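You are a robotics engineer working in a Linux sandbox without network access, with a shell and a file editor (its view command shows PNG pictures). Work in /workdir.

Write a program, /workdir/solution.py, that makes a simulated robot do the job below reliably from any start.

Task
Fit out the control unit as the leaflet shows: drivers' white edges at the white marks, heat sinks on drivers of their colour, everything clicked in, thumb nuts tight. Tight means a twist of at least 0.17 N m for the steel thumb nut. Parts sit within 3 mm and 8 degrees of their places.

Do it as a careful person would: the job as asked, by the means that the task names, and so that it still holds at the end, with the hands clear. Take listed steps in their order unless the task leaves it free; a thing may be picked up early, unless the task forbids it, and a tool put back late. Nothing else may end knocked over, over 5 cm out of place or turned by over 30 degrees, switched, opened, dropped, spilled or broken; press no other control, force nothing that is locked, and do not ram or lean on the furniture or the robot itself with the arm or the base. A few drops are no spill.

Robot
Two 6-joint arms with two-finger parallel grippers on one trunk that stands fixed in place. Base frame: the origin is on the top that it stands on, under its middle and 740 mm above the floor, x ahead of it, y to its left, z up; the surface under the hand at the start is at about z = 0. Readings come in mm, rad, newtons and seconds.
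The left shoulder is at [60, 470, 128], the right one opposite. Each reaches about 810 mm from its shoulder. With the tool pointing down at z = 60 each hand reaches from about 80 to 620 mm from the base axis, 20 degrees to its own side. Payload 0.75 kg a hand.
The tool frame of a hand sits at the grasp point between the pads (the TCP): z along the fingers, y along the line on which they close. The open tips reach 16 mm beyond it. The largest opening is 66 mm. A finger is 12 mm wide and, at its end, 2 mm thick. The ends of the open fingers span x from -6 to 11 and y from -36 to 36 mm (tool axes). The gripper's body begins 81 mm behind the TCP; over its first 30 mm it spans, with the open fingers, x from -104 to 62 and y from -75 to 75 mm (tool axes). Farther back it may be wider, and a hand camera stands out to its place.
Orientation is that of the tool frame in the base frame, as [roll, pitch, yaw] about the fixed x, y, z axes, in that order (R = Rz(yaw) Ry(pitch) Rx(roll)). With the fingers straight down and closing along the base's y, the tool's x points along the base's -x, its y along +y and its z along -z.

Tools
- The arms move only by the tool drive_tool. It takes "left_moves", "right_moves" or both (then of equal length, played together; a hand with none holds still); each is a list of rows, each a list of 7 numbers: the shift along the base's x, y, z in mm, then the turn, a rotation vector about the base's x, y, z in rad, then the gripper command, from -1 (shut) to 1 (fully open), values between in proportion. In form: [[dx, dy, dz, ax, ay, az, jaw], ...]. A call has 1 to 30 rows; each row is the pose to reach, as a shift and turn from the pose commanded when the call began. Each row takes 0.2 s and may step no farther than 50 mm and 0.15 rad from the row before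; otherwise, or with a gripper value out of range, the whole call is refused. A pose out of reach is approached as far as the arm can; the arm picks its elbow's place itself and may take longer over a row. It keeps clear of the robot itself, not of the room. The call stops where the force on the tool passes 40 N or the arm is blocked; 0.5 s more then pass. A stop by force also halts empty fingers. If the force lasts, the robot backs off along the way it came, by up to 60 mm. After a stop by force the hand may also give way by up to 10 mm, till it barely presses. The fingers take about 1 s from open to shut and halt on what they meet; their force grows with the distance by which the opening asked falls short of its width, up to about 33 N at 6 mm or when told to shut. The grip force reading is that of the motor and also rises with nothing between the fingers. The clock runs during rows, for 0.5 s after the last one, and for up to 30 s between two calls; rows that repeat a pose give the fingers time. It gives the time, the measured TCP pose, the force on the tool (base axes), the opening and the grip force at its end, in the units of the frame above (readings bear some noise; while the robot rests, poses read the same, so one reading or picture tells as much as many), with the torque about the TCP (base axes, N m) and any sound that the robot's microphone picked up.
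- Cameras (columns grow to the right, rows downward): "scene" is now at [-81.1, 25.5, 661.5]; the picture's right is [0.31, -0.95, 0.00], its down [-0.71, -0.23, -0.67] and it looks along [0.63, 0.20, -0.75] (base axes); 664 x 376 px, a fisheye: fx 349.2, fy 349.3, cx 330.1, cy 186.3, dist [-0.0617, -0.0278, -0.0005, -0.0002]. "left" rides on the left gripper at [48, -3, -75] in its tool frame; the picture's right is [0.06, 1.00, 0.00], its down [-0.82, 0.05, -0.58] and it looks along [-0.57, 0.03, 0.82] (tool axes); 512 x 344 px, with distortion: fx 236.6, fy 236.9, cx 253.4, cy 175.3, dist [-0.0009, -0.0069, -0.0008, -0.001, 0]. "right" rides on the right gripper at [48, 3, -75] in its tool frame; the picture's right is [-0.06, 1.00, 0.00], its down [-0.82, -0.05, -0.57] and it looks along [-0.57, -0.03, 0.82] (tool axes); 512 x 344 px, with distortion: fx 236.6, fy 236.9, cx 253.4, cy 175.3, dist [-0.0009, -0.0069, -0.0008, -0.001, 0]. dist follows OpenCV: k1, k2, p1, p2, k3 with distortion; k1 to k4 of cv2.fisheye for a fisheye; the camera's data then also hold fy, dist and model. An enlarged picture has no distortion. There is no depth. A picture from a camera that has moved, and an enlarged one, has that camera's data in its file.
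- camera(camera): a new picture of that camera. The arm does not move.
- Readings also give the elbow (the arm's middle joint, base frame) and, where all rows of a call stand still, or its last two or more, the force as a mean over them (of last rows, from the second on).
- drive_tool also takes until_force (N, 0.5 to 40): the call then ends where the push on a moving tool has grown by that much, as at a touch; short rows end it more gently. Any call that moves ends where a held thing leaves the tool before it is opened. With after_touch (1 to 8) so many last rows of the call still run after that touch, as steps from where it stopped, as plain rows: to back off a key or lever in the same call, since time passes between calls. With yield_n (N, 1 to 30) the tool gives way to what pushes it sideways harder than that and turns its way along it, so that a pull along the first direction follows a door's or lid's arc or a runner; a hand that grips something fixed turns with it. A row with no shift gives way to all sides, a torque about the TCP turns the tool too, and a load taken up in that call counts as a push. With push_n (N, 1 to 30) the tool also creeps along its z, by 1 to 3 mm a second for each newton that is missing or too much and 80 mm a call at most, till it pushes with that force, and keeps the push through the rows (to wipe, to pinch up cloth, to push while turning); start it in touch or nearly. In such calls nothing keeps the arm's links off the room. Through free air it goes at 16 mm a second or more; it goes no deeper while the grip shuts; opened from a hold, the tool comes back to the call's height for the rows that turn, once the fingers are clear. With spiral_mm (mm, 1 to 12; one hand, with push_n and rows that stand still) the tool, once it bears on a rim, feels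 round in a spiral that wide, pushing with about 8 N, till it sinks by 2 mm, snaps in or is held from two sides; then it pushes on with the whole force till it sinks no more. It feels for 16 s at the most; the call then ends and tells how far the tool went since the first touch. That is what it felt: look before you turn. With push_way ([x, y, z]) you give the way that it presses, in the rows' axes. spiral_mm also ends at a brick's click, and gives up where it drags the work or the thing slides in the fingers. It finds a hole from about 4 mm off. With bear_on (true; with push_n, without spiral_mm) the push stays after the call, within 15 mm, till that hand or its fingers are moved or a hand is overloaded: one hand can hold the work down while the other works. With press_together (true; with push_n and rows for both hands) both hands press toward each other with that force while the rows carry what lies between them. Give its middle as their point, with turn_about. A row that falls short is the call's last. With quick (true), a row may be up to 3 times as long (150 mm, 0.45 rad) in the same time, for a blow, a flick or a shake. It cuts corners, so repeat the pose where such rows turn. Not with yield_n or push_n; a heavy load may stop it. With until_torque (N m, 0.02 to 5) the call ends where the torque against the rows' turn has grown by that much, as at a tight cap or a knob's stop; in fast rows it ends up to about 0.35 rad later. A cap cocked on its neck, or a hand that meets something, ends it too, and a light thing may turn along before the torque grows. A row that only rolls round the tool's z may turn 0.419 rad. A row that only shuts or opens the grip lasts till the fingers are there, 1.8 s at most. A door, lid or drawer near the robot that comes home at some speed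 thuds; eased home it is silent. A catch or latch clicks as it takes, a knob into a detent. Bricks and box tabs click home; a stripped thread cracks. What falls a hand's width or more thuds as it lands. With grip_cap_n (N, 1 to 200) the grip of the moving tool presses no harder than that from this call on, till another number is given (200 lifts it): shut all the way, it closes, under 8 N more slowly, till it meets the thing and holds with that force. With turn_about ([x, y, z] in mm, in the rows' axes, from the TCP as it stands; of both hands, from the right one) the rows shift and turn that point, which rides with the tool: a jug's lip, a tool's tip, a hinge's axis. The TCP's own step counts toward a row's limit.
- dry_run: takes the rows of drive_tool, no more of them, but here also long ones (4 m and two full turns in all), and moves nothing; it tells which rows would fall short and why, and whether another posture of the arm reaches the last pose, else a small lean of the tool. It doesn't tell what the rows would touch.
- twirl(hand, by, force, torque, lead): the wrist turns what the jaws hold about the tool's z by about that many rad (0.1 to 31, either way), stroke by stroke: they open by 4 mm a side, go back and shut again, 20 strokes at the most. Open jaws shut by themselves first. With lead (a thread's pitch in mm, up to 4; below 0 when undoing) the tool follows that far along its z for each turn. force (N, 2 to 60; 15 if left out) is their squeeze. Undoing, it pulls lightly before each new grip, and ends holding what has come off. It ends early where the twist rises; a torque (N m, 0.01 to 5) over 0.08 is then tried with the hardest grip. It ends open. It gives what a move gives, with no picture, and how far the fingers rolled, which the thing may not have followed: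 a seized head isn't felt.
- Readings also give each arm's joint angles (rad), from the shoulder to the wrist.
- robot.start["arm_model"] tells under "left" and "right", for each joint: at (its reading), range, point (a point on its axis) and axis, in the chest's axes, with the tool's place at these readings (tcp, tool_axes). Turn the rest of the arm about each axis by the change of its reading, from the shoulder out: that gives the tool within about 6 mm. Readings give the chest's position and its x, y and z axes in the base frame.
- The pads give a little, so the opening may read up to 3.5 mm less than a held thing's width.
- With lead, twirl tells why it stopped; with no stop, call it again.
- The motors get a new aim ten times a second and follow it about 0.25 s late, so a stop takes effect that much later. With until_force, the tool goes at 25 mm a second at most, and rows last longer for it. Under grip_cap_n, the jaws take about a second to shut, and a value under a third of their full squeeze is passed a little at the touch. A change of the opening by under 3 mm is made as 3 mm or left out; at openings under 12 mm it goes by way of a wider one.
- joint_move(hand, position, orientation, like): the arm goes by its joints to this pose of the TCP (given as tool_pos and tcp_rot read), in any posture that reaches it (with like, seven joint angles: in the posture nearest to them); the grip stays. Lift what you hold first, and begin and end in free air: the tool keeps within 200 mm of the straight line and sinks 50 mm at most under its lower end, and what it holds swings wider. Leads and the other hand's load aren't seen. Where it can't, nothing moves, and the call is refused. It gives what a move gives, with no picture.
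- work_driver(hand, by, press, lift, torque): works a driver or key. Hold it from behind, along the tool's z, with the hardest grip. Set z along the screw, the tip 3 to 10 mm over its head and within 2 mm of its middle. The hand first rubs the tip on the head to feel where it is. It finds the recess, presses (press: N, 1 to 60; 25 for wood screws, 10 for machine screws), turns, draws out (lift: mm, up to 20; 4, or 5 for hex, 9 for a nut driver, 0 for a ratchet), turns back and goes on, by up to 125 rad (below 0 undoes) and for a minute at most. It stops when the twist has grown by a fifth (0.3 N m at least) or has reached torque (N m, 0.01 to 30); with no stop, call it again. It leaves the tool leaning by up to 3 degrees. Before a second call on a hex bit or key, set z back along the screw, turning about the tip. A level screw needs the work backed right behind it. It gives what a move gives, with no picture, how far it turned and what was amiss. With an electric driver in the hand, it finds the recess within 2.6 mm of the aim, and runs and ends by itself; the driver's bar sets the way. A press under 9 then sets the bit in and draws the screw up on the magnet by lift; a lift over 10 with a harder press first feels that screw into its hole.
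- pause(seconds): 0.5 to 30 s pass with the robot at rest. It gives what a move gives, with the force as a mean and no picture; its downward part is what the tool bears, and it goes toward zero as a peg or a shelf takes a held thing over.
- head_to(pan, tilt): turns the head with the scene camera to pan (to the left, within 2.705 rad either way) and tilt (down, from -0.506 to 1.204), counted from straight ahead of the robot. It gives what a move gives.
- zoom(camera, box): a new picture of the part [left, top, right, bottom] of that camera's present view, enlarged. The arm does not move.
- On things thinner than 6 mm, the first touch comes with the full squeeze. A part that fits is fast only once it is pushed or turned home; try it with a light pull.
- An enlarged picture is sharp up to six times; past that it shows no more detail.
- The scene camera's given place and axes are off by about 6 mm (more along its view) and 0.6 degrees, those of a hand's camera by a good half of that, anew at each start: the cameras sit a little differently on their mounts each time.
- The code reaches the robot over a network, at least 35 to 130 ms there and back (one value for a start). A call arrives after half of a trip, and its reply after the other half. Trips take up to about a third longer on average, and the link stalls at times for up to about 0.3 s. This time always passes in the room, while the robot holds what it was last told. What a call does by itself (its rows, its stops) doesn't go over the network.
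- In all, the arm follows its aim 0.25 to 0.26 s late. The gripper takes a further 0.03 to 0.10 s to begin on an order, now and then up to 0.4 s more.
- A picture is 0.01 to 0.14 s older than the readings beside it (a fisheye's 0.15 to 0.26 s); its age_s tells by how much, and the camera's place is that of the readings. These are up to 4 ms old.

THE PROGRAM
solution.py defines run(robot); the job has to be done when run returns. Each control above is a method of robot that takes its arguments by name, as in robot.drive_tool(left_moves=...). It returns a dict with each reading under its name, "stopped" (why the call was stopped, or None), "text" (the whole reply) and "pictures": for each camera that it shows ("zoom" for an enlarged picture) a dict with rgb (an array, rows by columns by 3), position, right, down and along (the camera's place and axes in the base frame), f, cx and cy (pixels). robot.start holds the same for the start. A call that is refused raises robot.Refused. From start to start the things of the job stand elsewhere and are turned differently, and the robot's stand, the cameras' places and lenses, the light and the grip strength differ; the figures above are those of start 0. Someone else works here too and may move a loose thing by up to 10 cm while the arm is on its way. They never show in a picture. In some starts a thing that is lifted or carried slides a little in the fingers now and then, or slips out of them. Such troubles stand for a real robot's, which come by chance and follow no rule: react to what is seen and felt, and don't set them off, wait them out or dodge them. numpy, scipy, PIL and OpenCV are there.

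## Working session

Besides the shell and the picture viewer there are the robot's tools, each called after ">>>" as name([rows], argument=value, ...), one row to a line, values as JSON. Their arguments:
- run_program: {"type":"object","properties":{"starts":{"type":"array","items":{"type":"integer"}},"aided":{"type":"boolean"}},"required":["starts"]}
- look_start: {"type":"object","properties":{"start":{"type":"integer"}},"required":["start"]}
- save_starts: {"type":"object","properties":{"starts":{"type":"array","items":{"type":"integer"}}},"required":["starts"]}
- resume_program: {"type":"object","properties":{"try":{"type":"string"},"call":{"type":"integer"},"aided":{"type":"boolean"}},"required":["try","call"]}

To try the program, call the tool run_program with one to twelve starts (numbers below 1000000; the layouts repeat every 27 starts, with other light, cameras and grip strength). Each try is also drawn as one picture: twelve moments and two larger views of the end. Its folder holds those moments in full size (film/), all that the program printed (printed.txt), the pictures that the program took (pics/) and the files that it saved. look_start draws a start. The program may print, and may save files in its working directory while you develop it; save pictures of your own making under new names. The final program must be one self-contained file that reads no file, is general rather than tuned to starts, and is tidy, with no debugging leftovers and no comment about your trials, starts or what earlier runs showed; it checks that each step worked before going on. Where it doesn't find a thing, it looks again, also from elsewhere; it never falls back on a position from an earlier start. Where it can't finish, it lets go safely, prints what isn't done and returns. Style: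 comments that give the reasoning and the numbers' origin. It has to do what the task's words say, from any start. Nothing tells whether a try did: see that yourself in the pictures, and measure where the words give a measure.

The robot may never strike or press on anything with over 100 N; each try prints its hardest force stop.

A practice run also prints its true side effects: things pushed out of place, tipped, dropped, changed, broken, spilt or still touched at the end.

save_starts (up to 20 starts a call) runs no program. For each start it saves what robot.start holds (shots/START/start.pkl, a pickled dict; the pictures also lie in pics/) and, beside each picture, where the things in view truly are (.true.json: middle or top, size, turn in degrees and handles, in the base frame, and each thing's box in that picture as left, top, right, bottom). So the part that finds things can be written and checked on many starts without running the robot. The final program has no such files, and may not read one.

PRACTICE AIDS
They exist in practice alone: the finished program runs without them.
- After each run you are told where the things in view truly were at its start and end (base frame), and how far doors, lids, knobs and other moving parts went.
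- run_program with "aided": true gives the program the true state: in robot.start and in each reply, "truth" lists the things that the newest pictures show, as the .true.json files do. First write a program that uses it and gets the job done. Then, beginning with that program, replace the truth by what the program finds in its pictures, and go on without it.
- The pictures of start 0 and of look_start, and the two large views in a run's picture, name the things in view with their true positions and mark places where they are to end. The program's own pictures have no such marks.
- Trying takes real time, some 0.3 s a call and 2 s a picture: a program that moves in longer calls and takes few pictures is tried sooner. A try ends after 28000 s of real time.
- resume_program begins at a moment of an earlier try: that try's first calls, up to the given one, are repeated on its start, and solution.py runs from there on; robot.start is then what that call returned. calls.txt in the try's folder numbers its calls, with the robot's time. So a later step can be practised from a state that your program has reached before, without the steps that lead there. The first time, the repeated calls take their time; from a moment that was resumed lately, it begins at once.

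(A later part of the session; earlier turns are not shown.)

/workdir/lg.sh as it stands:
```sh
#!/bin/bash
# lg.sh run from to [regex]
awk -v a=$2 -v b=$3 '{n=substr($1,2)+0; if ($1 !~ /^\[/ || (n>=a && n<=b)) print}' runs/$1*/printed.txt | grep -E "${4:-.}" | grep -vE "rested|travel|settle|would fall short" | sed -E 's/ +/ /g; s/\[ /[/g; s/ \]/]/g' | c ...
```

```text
                                                                                                                                                                                                                                                                                                                                                                                                                                                                                                                                                                                                                                                                                                                                                                                                                                                                                                                                                                                                                                                                                                                                                                                                                                                                                                                                                                                                                                                                                                                                                            
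REPORT 0:137! 1:31 2:33 3:56 4:32 5:31 6:33 7:27 8:294!!! 9:138 10:55 11:184! 12:57 13:59 14:37 15:92 16:146 17:32
[1560] END real 2375.9 cpu 160.11 sim 2717.8

start 28: the program ran to its end; ended at 2147 s after 1508 calls; force stops 0; side effects: none; picture: runs/058_start28/film.png
truly, at the start (base frame, mm): control unit middle [314.0, 46.0, 47.0], turned -174.0 degrees; fan bridge middle [384.0, 280.0, 7.0], turned -92.0 degrees; red motor driver middle [166.0, 261.0, 7.0], turned -22.0 degrees; green motor driver middle [180.0, 460.0, 7.0], turned 167.0 degrees; blue motor driver middle [147.0, 182.0, 7.0], turned -118.0 degrees; purple motor driver middle [97.0, 348.0, 7.0], turned 133.0 degrees; red heat sink middle [297.0, 353.0, 7.0], turned 80.0 degrees; blue heat sink middle [221.0, 452.0, 7.0], turned 165.0 degrees; purple heat sink middle [308.0, 150.0, 7.0], turned -20.0 degrees; red blade fuse middle [366.0, -286.0, 3.0], turned 149.0 degrees; blue blade fuse middle [340.0, -93.0, 3.0], turned -143.0 degrees; yellow blade fuse middle [186.0, -63.0, 3.0], turned -167.0 degrees; relay middle [217.0, -302.0, 15.0], turned -95.0 degrees; green terminal block middle [127.0, -354.0, 6.0], turned -167.0 degrees; orange terminal block middle [152.0, -196.0, 6.0], turned 56.0 degrees; steel thumb nut middle [391.0, -172.0, 7.0], turned 92.0 degrees
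truly, at the end (base frame, mm): control unit middle [314.0, 46.0, 47.0], turned -174.0 degrees; fan bridge middle [316.0, 23.0, 82.0], turned 6.0 degrees; red heat sink middle [370.0, 28.0, 65.0], turned -174.0 degrees; green heat sink middle [334.0, 24.0, 65.0], turned 6.0 degrees; purple heat sink middle [262.0, 17.0, 65.0], turned 5.0 degrees; yellow blade fuse middle [334.0, 78.0, 55.0], turned 6.0 degrees; relay middle [306.0, 76.0, 61.0], turned -174.0 degrees; green terminal block middle [275.0, 72.0, 57.0], turned 7.0 degrees; orange terminal block middle [246.0, 69.0, 57.0], turned 6.0 degrees; steel thumb nut middle [221.0, 14.0, 91.0], turned 175.0 degrees; steel thumb nut middle [410.0, 34.0, 91.0], turned -46.0 degrees; square fan middle [316.0, 23.0, 93.0], turned -174.0 degrees; driver rack middle [219.0, 315.0, 6.0], turned -90.0 degrees; fuse rack middle [226.0, -221.0, 7.0], turned -95.0 degrees; kit carton middle [654.0, -510.0, 35.0], turned -96.0 degrees
.68  0.03] [-3.0, -6.0, 4.9]
[1495]     press 8 [2.6, 5.6, 17.1] [321.62  27.95  91.47]
[1496]     press 13 [2.5, 5.4, 20.4] [321.68  27.74  91.36]
[1497] HEARD snap
[1497]     press 18 [-4.5, -10.2, 16.5] [321.94  27.31  90.64]
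[1497]   sounds ['snap']
[1500]       rested [  2.18   9.93 -13.92  -5.3   12.95   5.49] 5 [-0.22 -0.65  1.14  0.94 -0.2   0.  ]
[1501]   unit 0.64 529 [-0.86 -0.73  0.71 -0.11  0.02  0.06] z 0.29
[1501]   seated black fan 0.73 934 [-0.13  0.63  0.37 -0.33  0.23 -0.08]
[1502] TRUE fan bridge [ 6.25 27.36 81.75] yaw -180 tilt 0
[1502] TRUE square fan [ 6.25 27.34 92.75] yaw 0 tilt 0
[1502] CHECKPOINT black fan
[1503]       rested [0. 0. 0. 0. 0. 0.] 2 [0. 0. 0. 0. 0. 0.]
[1505]       rested [  0.06 -38.14  80.68   1.96 -42.79   2.8 ] 6 [ 0.52  3.42 -4.63 -1.09  6.2   2.  ]
[1505]   travel right 1 23 30



                                                                                                                                                                                                                                                                                                                                                                                                                                                                                                                                                                                                                                                                                                                                                                                                                                                                                                                                                                                                                                                                                                                                                                                                                                                                                                                                                                                                                                                                                                                                                            
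REPORT 0:26 1:41 2:29 3:132 4:32 5:34 6:103 7:33 8:72 9:81 10:63 11:111! 12:294 13:61 14:41 15:145! 16:98 17:26
[1508] END real 1953.09 cpu 134.52 sim 2146.6

start 35: the program ran to its end; ended at 2978 s after 1824 calls; force stops 1, the hardest at 40 N; side effects: none; picture: runs/058_start35/film.png
truly, at the start (base frame, mm): control unit middle [269.0, 150.0, 47.0], turned -90.0 degrees; fan bridge middle [432.0, 444.0, 7.0], turned -60.0 degrees; red motor driver middle [27.0, 269.0, 7.0], turned 147.0 degrees; blue motor driver middle [241.0, 362.0, 10.0], turned -28.0 degrees; purple motor driver middle [194.0, 433.0, 9.0], turned 101.0 degrees; red heat sink middle [333.0, 461.0, 7.0], turned 90.0 degrees; green heat sink middle [316.0, 351.0, 7.0], turned -105.0 degrees; blue heat sink middle [310.0, 546.0, 7.0], turned 95.0 degrees; purple heat sink middle [265.0, 317.0, 7.0], turned -109.0 degrees; red blade fuse middle [164.0, 179.0, 3.0], turned -4.0 degrees; relay middle [58.0, -258.0, 7.0], turned 162.0 degrees; green terminal block middle [303.0, -175.0, 6.0], turned -180.0 degrees; orange terminal block middle [408.0, 126.0, 6.0], turned 132.0 degrees; steel thumb nut middle [330.0, -36.0, 7.0], turned 72.0 degrees; steel thumb nut middle [268.0, -278.0, 7.0], turned 172.0 degrees; square fan middle [417.0, 203.0, 8.0], turned -46.0 degrees
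truly, at the end (base frame, mm): control unit middle [226.0, 171.0, 47.0], turned -87.0 degrees; fan bridge middle [248.0, 172.0, 82.0], turned -87.0 degrees; green motor driver middle [247.0, 190.0, 52.0], turned -87.0 degrees; blue motor driver middle [249.0, 154.0, 52.0], turned -87.0 degrees; red heat sink middle [247.0, 226.0, 65.0], turned 94.0 degrees; green heat sink middle [249.0, 190.0, 65.0], turned 94.0 degrees; blue heat sink middle [251.0, 154.0, 65.0], turned -86.0 degrees; purple heat sink middle [253.0, 118.0, 65.0], turned -86.0 degrees; yellow blade fuse middle [195.0, 193.0, 55.0], turned 93.0 degrees; relay middle [196.0, 165.0, 61.0], turned 93.0 degrees; green terminal block middle [198.0, 133.0, 57.0], turned -87.0 degrees; orange terminal block middle [200.0, 104.0, 57.0], turned 94.0 degrees; steel thumb nut middle [243.0, 267.0, 91.0], turned -5.0 degrees; steel thumb nut middle [254.0, 77.0, 91.0], turned 64.0 degrees; square fan middle [248.0, 172.0, 93.0], turned -87.0 degrees; driver rack middle [219.0, 415.0, 6.0], turned -90.0 degrees
1, 4.8, 3.5]
[1812]     press 8 [0.0, 4.6, 13.7] [244.64 165.65  90.8 ]
[1813]     press 13 [-0.6, 3.0, 17.0] [244.74 165.55  90.7 ]
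[1814] HEARD snap
[1814]     press 18 [-0.8, 2.1, 19.8] [245.26 165.96  89.82]
[1814]   sounds ['snap']
[1817]       rested [ 4.38 -3.45  7.59 -2.19 -9.11 -1.95] 4 [-1.75 -1.52 -1.73  0.86  2.18 -2.78]
[1818]   unit 0.53 519 [-0.07 -0.1   0.09 -0.02  0.05 -0.12] z -0.22
[1818]   seated black fan 0.72 934 [ 0.19  0.18  0.32  0.94 -0.68 -0.18]
[1819] TRUE fan bridge [-5.85 25.56 82.23] yaw 0 tilt 0
[1819] TRUE square fan [-5.85 25.56 93.23] yaw 0 tilt 0
[1819] CHECKPOINT black fan
[1821]       rested [-0.18  8.56 -6.92  1.85  4.2   0.45] 5 [ 0.48 -2.18  0.98 -0.01 -1.45 -2.67]
[1822]       rested [-5.11 -0.63 -0.4   6.    3.05 -3.11] 8 [0. 0. 0. 0. 0. 0.]
[1822]   travel left 1 16 30



                                                                                                                                                                                                                                                                                                                                                                                                                                                                                                                                                                                                                                                                                                                                                                                                                                                                                                                                                                                                                                                                                                                                                                                                                                                                                                                                                                                                                                                                                                                                                            
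REPORT 0:124 1:83 2:97 3:85 4:40 5:36 6:35 7:33 8:93 9:380!!!!!!!! FAILED 10:61 11:248! 12:57 13:63! 14:37 15:107 16:128 17:30
[1824] END real 2655.31 cpu 300.1 sim 2977.6
```

```bash
cd /workdir; for s in 10 11 12 13 14 15 16 17 18 19 28 35; do echo "== $s"; grep -E 'TROUBLE|FAILED|EXC|thud|pop' runs/058_start$s/printed.txt | grep -v REPORT | cut -c1-95 | sed 's/TROUBLE //; s/the //' | tr '\n' ';'; echo; done
```

```text
== 10
[862] white relay does not go in;[1086] steel nut has slipped out of the right hand;
== 11
[184] blue driver is not where it was;[888] steel nut has slipped out of the right hand;[1108] stopped in row 2 (left hand): held thing left the tool; the commanded pose i;[1116] steel nut is not on its stud;[1152] steel nut has slipped out of the left hand;[1187] left arm has fallen short;
== 12
[748] blue fuse does not go in;[862] blue fuse has not clicked in;[912] blue fuse looks different from each side;[1001] blue fuse has not clicked in;[1331] white relay does not go in;[1441] white relay has not clicked in;
== 13

== 14
[264] green sink is not where it was;
== 15
[258] green driver is not where it was;[820] yellow fuse has not clicked in;[840] HEARD pop;[844] unit is not where it was;
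== 16
[383] green driver does not go in;[439] green driver does not go in;[617] HEARD pop;[1195] stopped in row 3 (left hand): force on the tool passed its limit at 40 N (th;
== 17
[476] fingers shut to 0.0 mm on the red fuse;[1067] left arm has fallen short;
== 18
[501] green sink has not clicked in;[848] right arm has fallen short;[851] right arm has fallen short;[854] right arm has fallen short;[856] right arm has fallen short;[859] right arm has fallen short;[862] right arm has fallen short;[865] right arm has fallen short;[868] right arm has fallen short;[871] stopped in row 7 (right hand): arm was blocked; the commanded pose is now the;
== 19
[173] red driver has not clicked in;[586] red fuse has not clicked in;[663] red fuse has not clicked in;[691] fingers shut to 0.0 mm on the red fuse;[1058] white relay has not clicked in;
== 28
[749] white relay has slipped out of the right hand;[1284] left arm has fallen short;
== 35
[770] stopped in row 9 (left hand): force on the tool passed its limit at 40 N (the;[845] blue fuse has not clicked in;[873] blue fuse has slipped out of the left hand;[914] blue fuse has slipped out of the left hand;[960] blue fuse has slipped out of the left hand;[1000] blue fuse has slipped out of the left hand;[1045] blue fuse has slipped out of the left hand;[1083] fingers shut to 0.0 mm on the blue fuse;[1083] FAILED blue fuse fingers shut to 0.0 mm on the blue fuse;[1328] white relay has not clicked in;[1496] right arm has fallen short;
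```

```bash
cd /workdir; W=140 ./lg.sh 058_start35 700 880 '^\[' | grep -vE 'trim|before|survey|giver' | head -100
```

```text
[700] height [0.8 0.66 4.67 -0.02 1.7 0.73] [-5.1, 12.0, 11.1]
[702] height [0.77 -0.32 3.35 -0.34 2.42 0.87] [-4.7, 7.9, 10.8]
[703] HEARD snap
[703] height [0.65 -0.28 0.33 -0.51 3.03 1.14] [-2.7, 8.0, 9.5]
[703] sounds ['snap']
[707] unit 0.79 329 [0.61 -0.31 -0.18 -0. 0.08 -0.01] z -0.32
[707] seated red fuse 0.51 345 [0.78 -0.31 0.27 0.23 -0.34 0.3]
[708] TRUE red blade fuse [-75.77 -26.35 55.38] yaw -179 tilt 2
[708] CHECKPOINT red fuse
[708] PLAN blue fuse 2 right 1 20.96 26.2 right 20.96 21.46
[714] rack 0.41 75 [0.38 -2.39 1.19 0.01 0. 0.02]
[714] see blue fuse 24 0.7 0.45 [278.05 -6.81 3.95] moved [-1.23 -0.75 1.75] tilt 2.26
[717] see blue fuse 1 0.62 0.41 [277.95 -6.57 2.89] moved [-0.1 0.23 -1.06] tilt 2.42
[719] at part [-1.27 0.27 -0.15 -1.06 0.21 0.35] [1.1, 2.0, 3.2]
[720] shut 17.3 33.0 [-1.06 0.77 0.52 -1.08 0.17 0.4]
[722] held blue fuse 0.63 301 [-0.08 -0.06 0.94 -0.34 -0.6 -0.4] opening 17.3
[722] ASIDE blue fuse [147.7 1.07 3.92]
[725] held blue fuse 0.77 301 [-0.01 -0.03 0.84 -0.13 -0.73 -0.31] opening 17.3
[729] PLAN blue fuse 3 right 1 20.96 21.59 left 0.0 0.11
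[734] see blue fuse 24 0.72 0.53 [146.64 -0.79 2.5] moved [1.1 -0.43 -0.] tilt 0.6
[737] see blue fuse 1 0.65 0.55 [146.7 -0.51 2.52] moved [0.07 0.28 0.02] tilt 1.48
[741] at part [-0.82 0.56 0.09 0.4 -1.09 -0.06] [0.7, 3.1, 3.1]
[742] shut 17.3 32.7 [-1.01 0.9 0.52 0.31 -1.15 -0.05]
[744] held blue fuse 0.76 366 [-0.97 0.04 0.36 -0.13 2.65 -0.15] opening 17.3
[748] held blue fuse 0.78 379 [-0.85 -0.1 0.72 -0.45 1.08 -0.03] opening 17.3
[754] given 0.5 180 [1.21 -0.96 -0.88 -0.18 0.26 0.62]
[757] given 0.51 191 [1.66 0.71 0.19 -0.59 0.62 0.5]
[767] at part [-0.2 0.61 1.77 0.03 -2.23 -1.04] [1.6, 3.4, -0.7]
[768] shut 8.3 33.1 [-0.92 4.24 1.59 -0.36 -2.36 -2.01]
[770] STOPPED drive_tool stopped in row 9 (left hand): the force on the tool passed its limit at 40 N (the readings are from after the stop)
[770] TROUBLE stopped in row 9 (left hand): the force on the tool passed its limit at 40 N (the readings are from after the stop) (hand on t
[774] ASIDE blue fuse [147.72 0.99 3.56]
[781] held blue fuse 0.5 363 [0.08 0.42 0.41 0.21 1.01 -0.96] opening 17.3
[781] held again 0.74 361 [1.82 0.33 0.39 0.96 -5.16 -0.49]
[785] PLAN blue fuse 3 right 1 20.96 22.07 left 0.0 0.11
[789] see blue fuse 24 0.7 0.54 [144.22 1.25 2.84] moved [0.92 0.02 0.34] tilt 0.76
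[793] see blue fuse 1 0.7 0.54 [144.54 1.28 2.79] moved [0.32 0.03 -0.04] tilt 1.1
[798] at part [-0.9 0.14 1.74 0.2 1.44 0.11] [1.1, 1.8, 5.3]
[799] shut 17.3 33.0 [-1.02 -0.12 1.77 0.31 1.38 0.15]
[801] held blue fuse 0.78 375 [0.05 0.02 -0.21 0.02 0.57 -0.01] opening 17.3
[805] held blue fuse 0.8 373 [0.12 -0.12 0.15 -0.54 -0.8 -0.03] opening 17.3
[810] given 0.45 165 [1.64 0.38 -0.16 -0.48 0.29 0.44]
[812] given 0.53 187 [1.71 -1.19 -1.16 -0.04 0.37 0.57]
[815] at part [0.39 0.3 0.04 -0.88 0.53 0.09] [-1.6, 7.4, -0.4]
[816] shut 4.0 33.1 [0.87 0.71 0.61 -0.71 0.4 0.15]
[820] held blue fuse 0.18 144 [0.11 0.09 0.08 0.25 -0.81 -0.08] opening 4.0
[820] held again 0.68 119 [0.8 -0.02 3.55 -0.19 -1.6 0.3]
[823] miss [-0.62 -0.78 0. -2.61 4.12 -0.08] 26.05
[827] unit 0.82 392 [-0.11 0.48 0.13 -0.01 -0.01 -0.01] z -0.2
[827] held blue fuse 0.62 130 [-0.38 -0.25 0.73 -0.38 -0.4 0.97] opening 4.0
[827] miss [-0.63 -0.48 0. 0.16 0.1 -0.22] 4.08
[827] miss [-0.63 -0.48 0. 0.16 0.1 -0.22] 4.08
[830] unit 0.82 385 [0.26 0.02 -0.05 0.11 -0.06 0.14] z -0.24
[830] held blue fuse 0.55 130 [-0.28 0.13 0.5 0.67 -0.57 0.36] opening 4.0
[830] held again 0.55 162 [-2.89 -0.04 9.55 1.58 34.01 -1.12]
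[830] miss [-0.56 0.4 -0. 0.26 -0.22 -0.2] 3.24
[831] height [-0.23 0.74 5.71 0.47 -0.11 -0.17] [-1.6, 3.7, 5.0]
[832] height [-0.22 0.73 5.41 0.47 -0.11 -0.23] [0.4, 2.2, 6.8]
[833] height [-0.14 0.28 3.5 0.38 0.04 -0.41] [-0.4, 1.2, 6.9]
[835] height [0.04 0.45 2.79 0.32 0.14 -0.53] [1.2, -2.2, 12.7]
[836] height [0.11 -0.34 1.86 0.08 0.07 -0.55] [0.2, -3.0, 15.0]
[837] press 8 [0.1, -0.8, 12.8] [228.54 189.95 52.25]
[838] press 13 [2.1, -5.4, 17.6] [228.6 189.97 52.13]
[839] press 18 [0.4, -1.8, 22.8] [228.67 190.04 51.92]
[840] press 22 [4.2, -6.7, 33.5] [228.69 190.08 51.93]
[841] press 26 [5.8, -9.0, 34.8] [228.76 190.05 51.93]
[841] sounds []
[845] unit 0.84 409 [-0.02 -0.79 0.05 -0.09 0.05 0.26] z -0.19
[845] seated blue fuse 0.54 279 [0. -2.43 10.24 -0.65 -0.71 -1.2]
[845] TROUBLE the blue fuse has not clicked in
[848] PLAN blue fuse 3 left 0 0.0 0.15 left 0.0 0.11
[852] see blue fuse 24 0.13 0.03 [231.47 195.49 44.81] moved [4.54 5.7 -20.22] tilt 4.45
[852] see blue fuse 300 0.59 1.19 [232.19 189.18 57.89] moved [5.26 -0.61 -7.15] tilt 24.07
[852] see blue fuse 1 0.61 1.22 [225.62 190.08 69.63] moved [-1.32 0.29 4.59] tilt 10.17
[852] PLAN blue fuse 3 left 0 0.0 1.36 left 0.0 0.11
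[856] see blue fuse 24 0.28 0.06 [246.22 193.56 43.03] moved [14.03 4.38 -14.86] tilt 18.82
[856] see blue fuse 300 0.59 1.1 [222.88 191.01 66.22] moved [-9.31 1.83 8.33] tilt 3.03
[856] see blue fuse 1 0.41 1.15 [228.7 190.07 59.93] moved [-3.49 0.89 2.05] tilt 26.22
[856] PLAN blue fuse 3 left 0 0.0 0.26 left 0.0 0.11
[860] see blue fuse 24 0.07 0.01 [238.65 186.45 42.67] moved [15.77 -4.57 -23.55] tilt 7.15
[860] see blue fuse 300 0.55 1.26 [223.33 190.2 68.03] moved [0.45 -0.81 1.81] tilt 7.66
[860] see blue fuse 1 0.66 1.24 [224.41 190.38 69.61] moved [1.53 -0.64 3.38] tilt 13.34
[863] see blue fuse 1 0.57 1.19 [225.04 189.44 64.99] moved [0.63 -0.94 -4.61] tilt 21.22
[863] see blue fuse 24 0.07 -0.08 [228.26 191.59 46.43] moved [3.85 1.21 -23.17] tilt 7.79
[863] see blue fuse 300 0.58 1.28 [224.07 189.44 63.94] moved [-0.34 -0.94 -5.66] tilt 4.48
[865] see blue fuse 1 0.5 1.1 [223.65 189.99 65.56] moved [-1.39 0.56 0.56] tilt 35.83
[865] see blue fuse 24 0.05 -0.06 [230.44 193.25 45.49] moved [5.4 3.81 -19.5] tilt 7.74
[865] see blue fuse 300 0.58 1.15 [223.1 190.05 65.49] moved [-1.94 0.62 0.5] tilt 4.23
[867] see blue fuse 1 0.44 1.2 [223.98 190.13 66.6] moved [0.88 0.08 1.11] tilt 4.69
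[867] see blue fuse 24 0.06 -0.12 [227.34 188.57 44.24] moved [4.24 -1.48 -21.26] tilt 10.65
[867] see blue fuse 300 0.49 1.04 [223.66 190.09 66.19] moved [0.56 0.03 0.69] tilt 4.29
[871] at part [2.45 -0.28 -0.37 1.08 -8.75 0.13] [0.8, -1.2, 4.1]
[872] shut 4.0 32.2 [2.58 0.11 0.46 0.98 -8.69 0.13]
[873] STOPPED drive_tool stopped in row 4 (left hand): the held thing left the tool; the commanded pose is now the measured one
[873] TROUBLE the blue fuse has slipped out of the left hand
```

```bash
cd /workdir; grep -E '^\[8(3[5-9]|[4-7][0-9])\]' runs/058_start18/printed.txt | grep -vE 'survey' | sed -E 's/ +/ /g' | cut -c1-170 | head -40
```

```text
[836] height [ 0.01 -3.19 2.02 -1.86 -0.09 0.86] [-3.5, -6.4, 8.1]
[837] press 8 [-4.2, -8.1, 5.4] [313.26 129.15 66.21]
[838] press 13 [1.6, 5.6, 15.2] [312.62 128.85 66.14]
[839] press 18 [-1.8, -1.1, 12.5] [311.98 127.05 64.91]
[840] press 22 [-1.8, -2.1, 14.1] [311.87 125.52 64.9 ]
[841] press 26 [-2.1, -3.9, 17.3] [311.77 121.85 64.46]
[841] sounds []
[844] rested [ -0.83 -75.72 140.61 -0.12 -78.1 -3.86] 12 [ 1.67 -2.35 1.21 -3.78 -1.59 2.58]
[845] unit 0.67 775 [ 1. 2.29 1.64 -0.05 0.04 -0.56] z 1.4
[845] seated white relay 0.76 643 [-0.24 -1.32 3.32 10.76 -2.22 1.67]
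[845] travel right 1 5 22.49
[848] TROUBLE the right arm has fallen short
[849] rested [ 1.4 -0.09 0.06 0.02 -0.01 1.4 ] 26 [0. 0. 0. 0. 0. 0.]
[851] TROUBLE the right arm has fallen short
[852] rested [ 0.48 -0.38 0.6 -0.01 -0.19 0.49] 27 [ 0.54 -0.04 0.02 0.01 -0. 0.54]
[854] TEXT ['ar as the arm can: row 1 (row 1: joint 2, 3 at its end (1 is at the shoulder); short by 16.0 mm and 0.017 rad)']
[854] TROUBLE the right arm has fallen short
[855] rested [-0.01 1.32 -0.96 0. 1.64 0.01] 28 [ 0.7 -0.18 0.25 0. -0.08 0.71]
[856] TEXT ['ar as the arm can: row 1 (row 1: joint 2, 3 at its end (1 is at the shoulder); short by 23.0 mm and 0.087 rad)']
[856] TROUBLE the right arm has fallen short
[857] rested [-0. -0.28 -0.14 -0. 0.42 -0.03] 29 [ 0.67 0.34 -0.12 0. 0.56 0.69]
[859] TROUBLE the right arm has fallen short
[860] rested [-0.01 1.32 -0.96 0. 1.64 0.01] 30 [ 0.65 0.22 -0.17 0. 0.7 0.65]
[862] TROUBLE the right arm has fallen short
[863] rested [0. 0. 0. 0. 0. 0.] 31 [ 0.62 0.72 -0.54 0. 1.31 0.63]
[865] TROUBLE the right arm has fallen short
[866] rested [ 0.49 -0. 0. -0.02 0.03 0.48] 32 [ 0.6 0.7 -0.52 0. 1.27 0.61]
[868] TROUBLE the right arm has fallen short
[869] rested [-0.07 -0.08 0.06 0.07 -0.11 -2.06] 33 [ 0.77 0.67 -0.5 -0. 1.24 0.78]
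[871] STOPPED drive_tool stopped in row 7 (right hand): the arm was blocked; the commanded pose is now the measured one
[871] TROUBLE stopped in row 7 (right hand): the arm was blocked; the commanded pose is now the measured one
[872] rested [ 0.01 0.33 -0.23 0. -0.1 0.01] 34 [ 0.72 0.62 -0.47 0.02 1.16 -0.04]
[874] rested [ 5.86 45.24 -18.99 0.75 78.53 1.85] 1 [0. 0. 0. 0. 0. 0.]
[874] travel right 1 23 30
[877] travel left 1 18 30
```

```bash
cd /workdir && ls && wc -l src/* && cat build.sh && cat lg.sh
```

```text
__pycache__
build.sh
dev
lg.sh
m.png
m2.png
pics
runs
seq.sh
shots
show_truth.py
solution.py
src
start0
    88 src/10_maths.py
   120 src/20_solids.py
   208 src/30_models.py
   174 src/40_vision.py
   150 src/45_search.py
   362 src/50_arm.py
   158 src/55_survey.py
   205 src/60_room.py
   184 src/65_grasps.py
   604 src/70_skills.py
   110 src/90_job.py
  2363 total
#!/bin/bash
# build.sh experiment.py [state.pkl]: src + harness + experiment -> solution.py
cd /workdir; cat src/[0-9]*.py dev/harness.py > solution.py
if [ -n "$2" ]; then echo "STATE='$(base64 -w0 $2)'" >> solution.py; else echo "STATE=None" >> solution.py; fi
cat $1 >> solution.py; python3 -m py_compile solution.py && wc -l solution.py
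#!/bin/bash
# lg.sh run from to [regex]
awk -v a=$2 -v b=$3 '{n=substr($1,2)+0; if ($1 !~ /^\[/ || (n>=a && n<=b)) print}' runs/$1*/printed.txt | grep -E "${4:-.}" | grep -vE "rested|travel|settle|would fall short" | sed -E 's/ +/ /g; s/\[ /[/g; s/ \]/]/g' | cut -c1-${W:-170}
```

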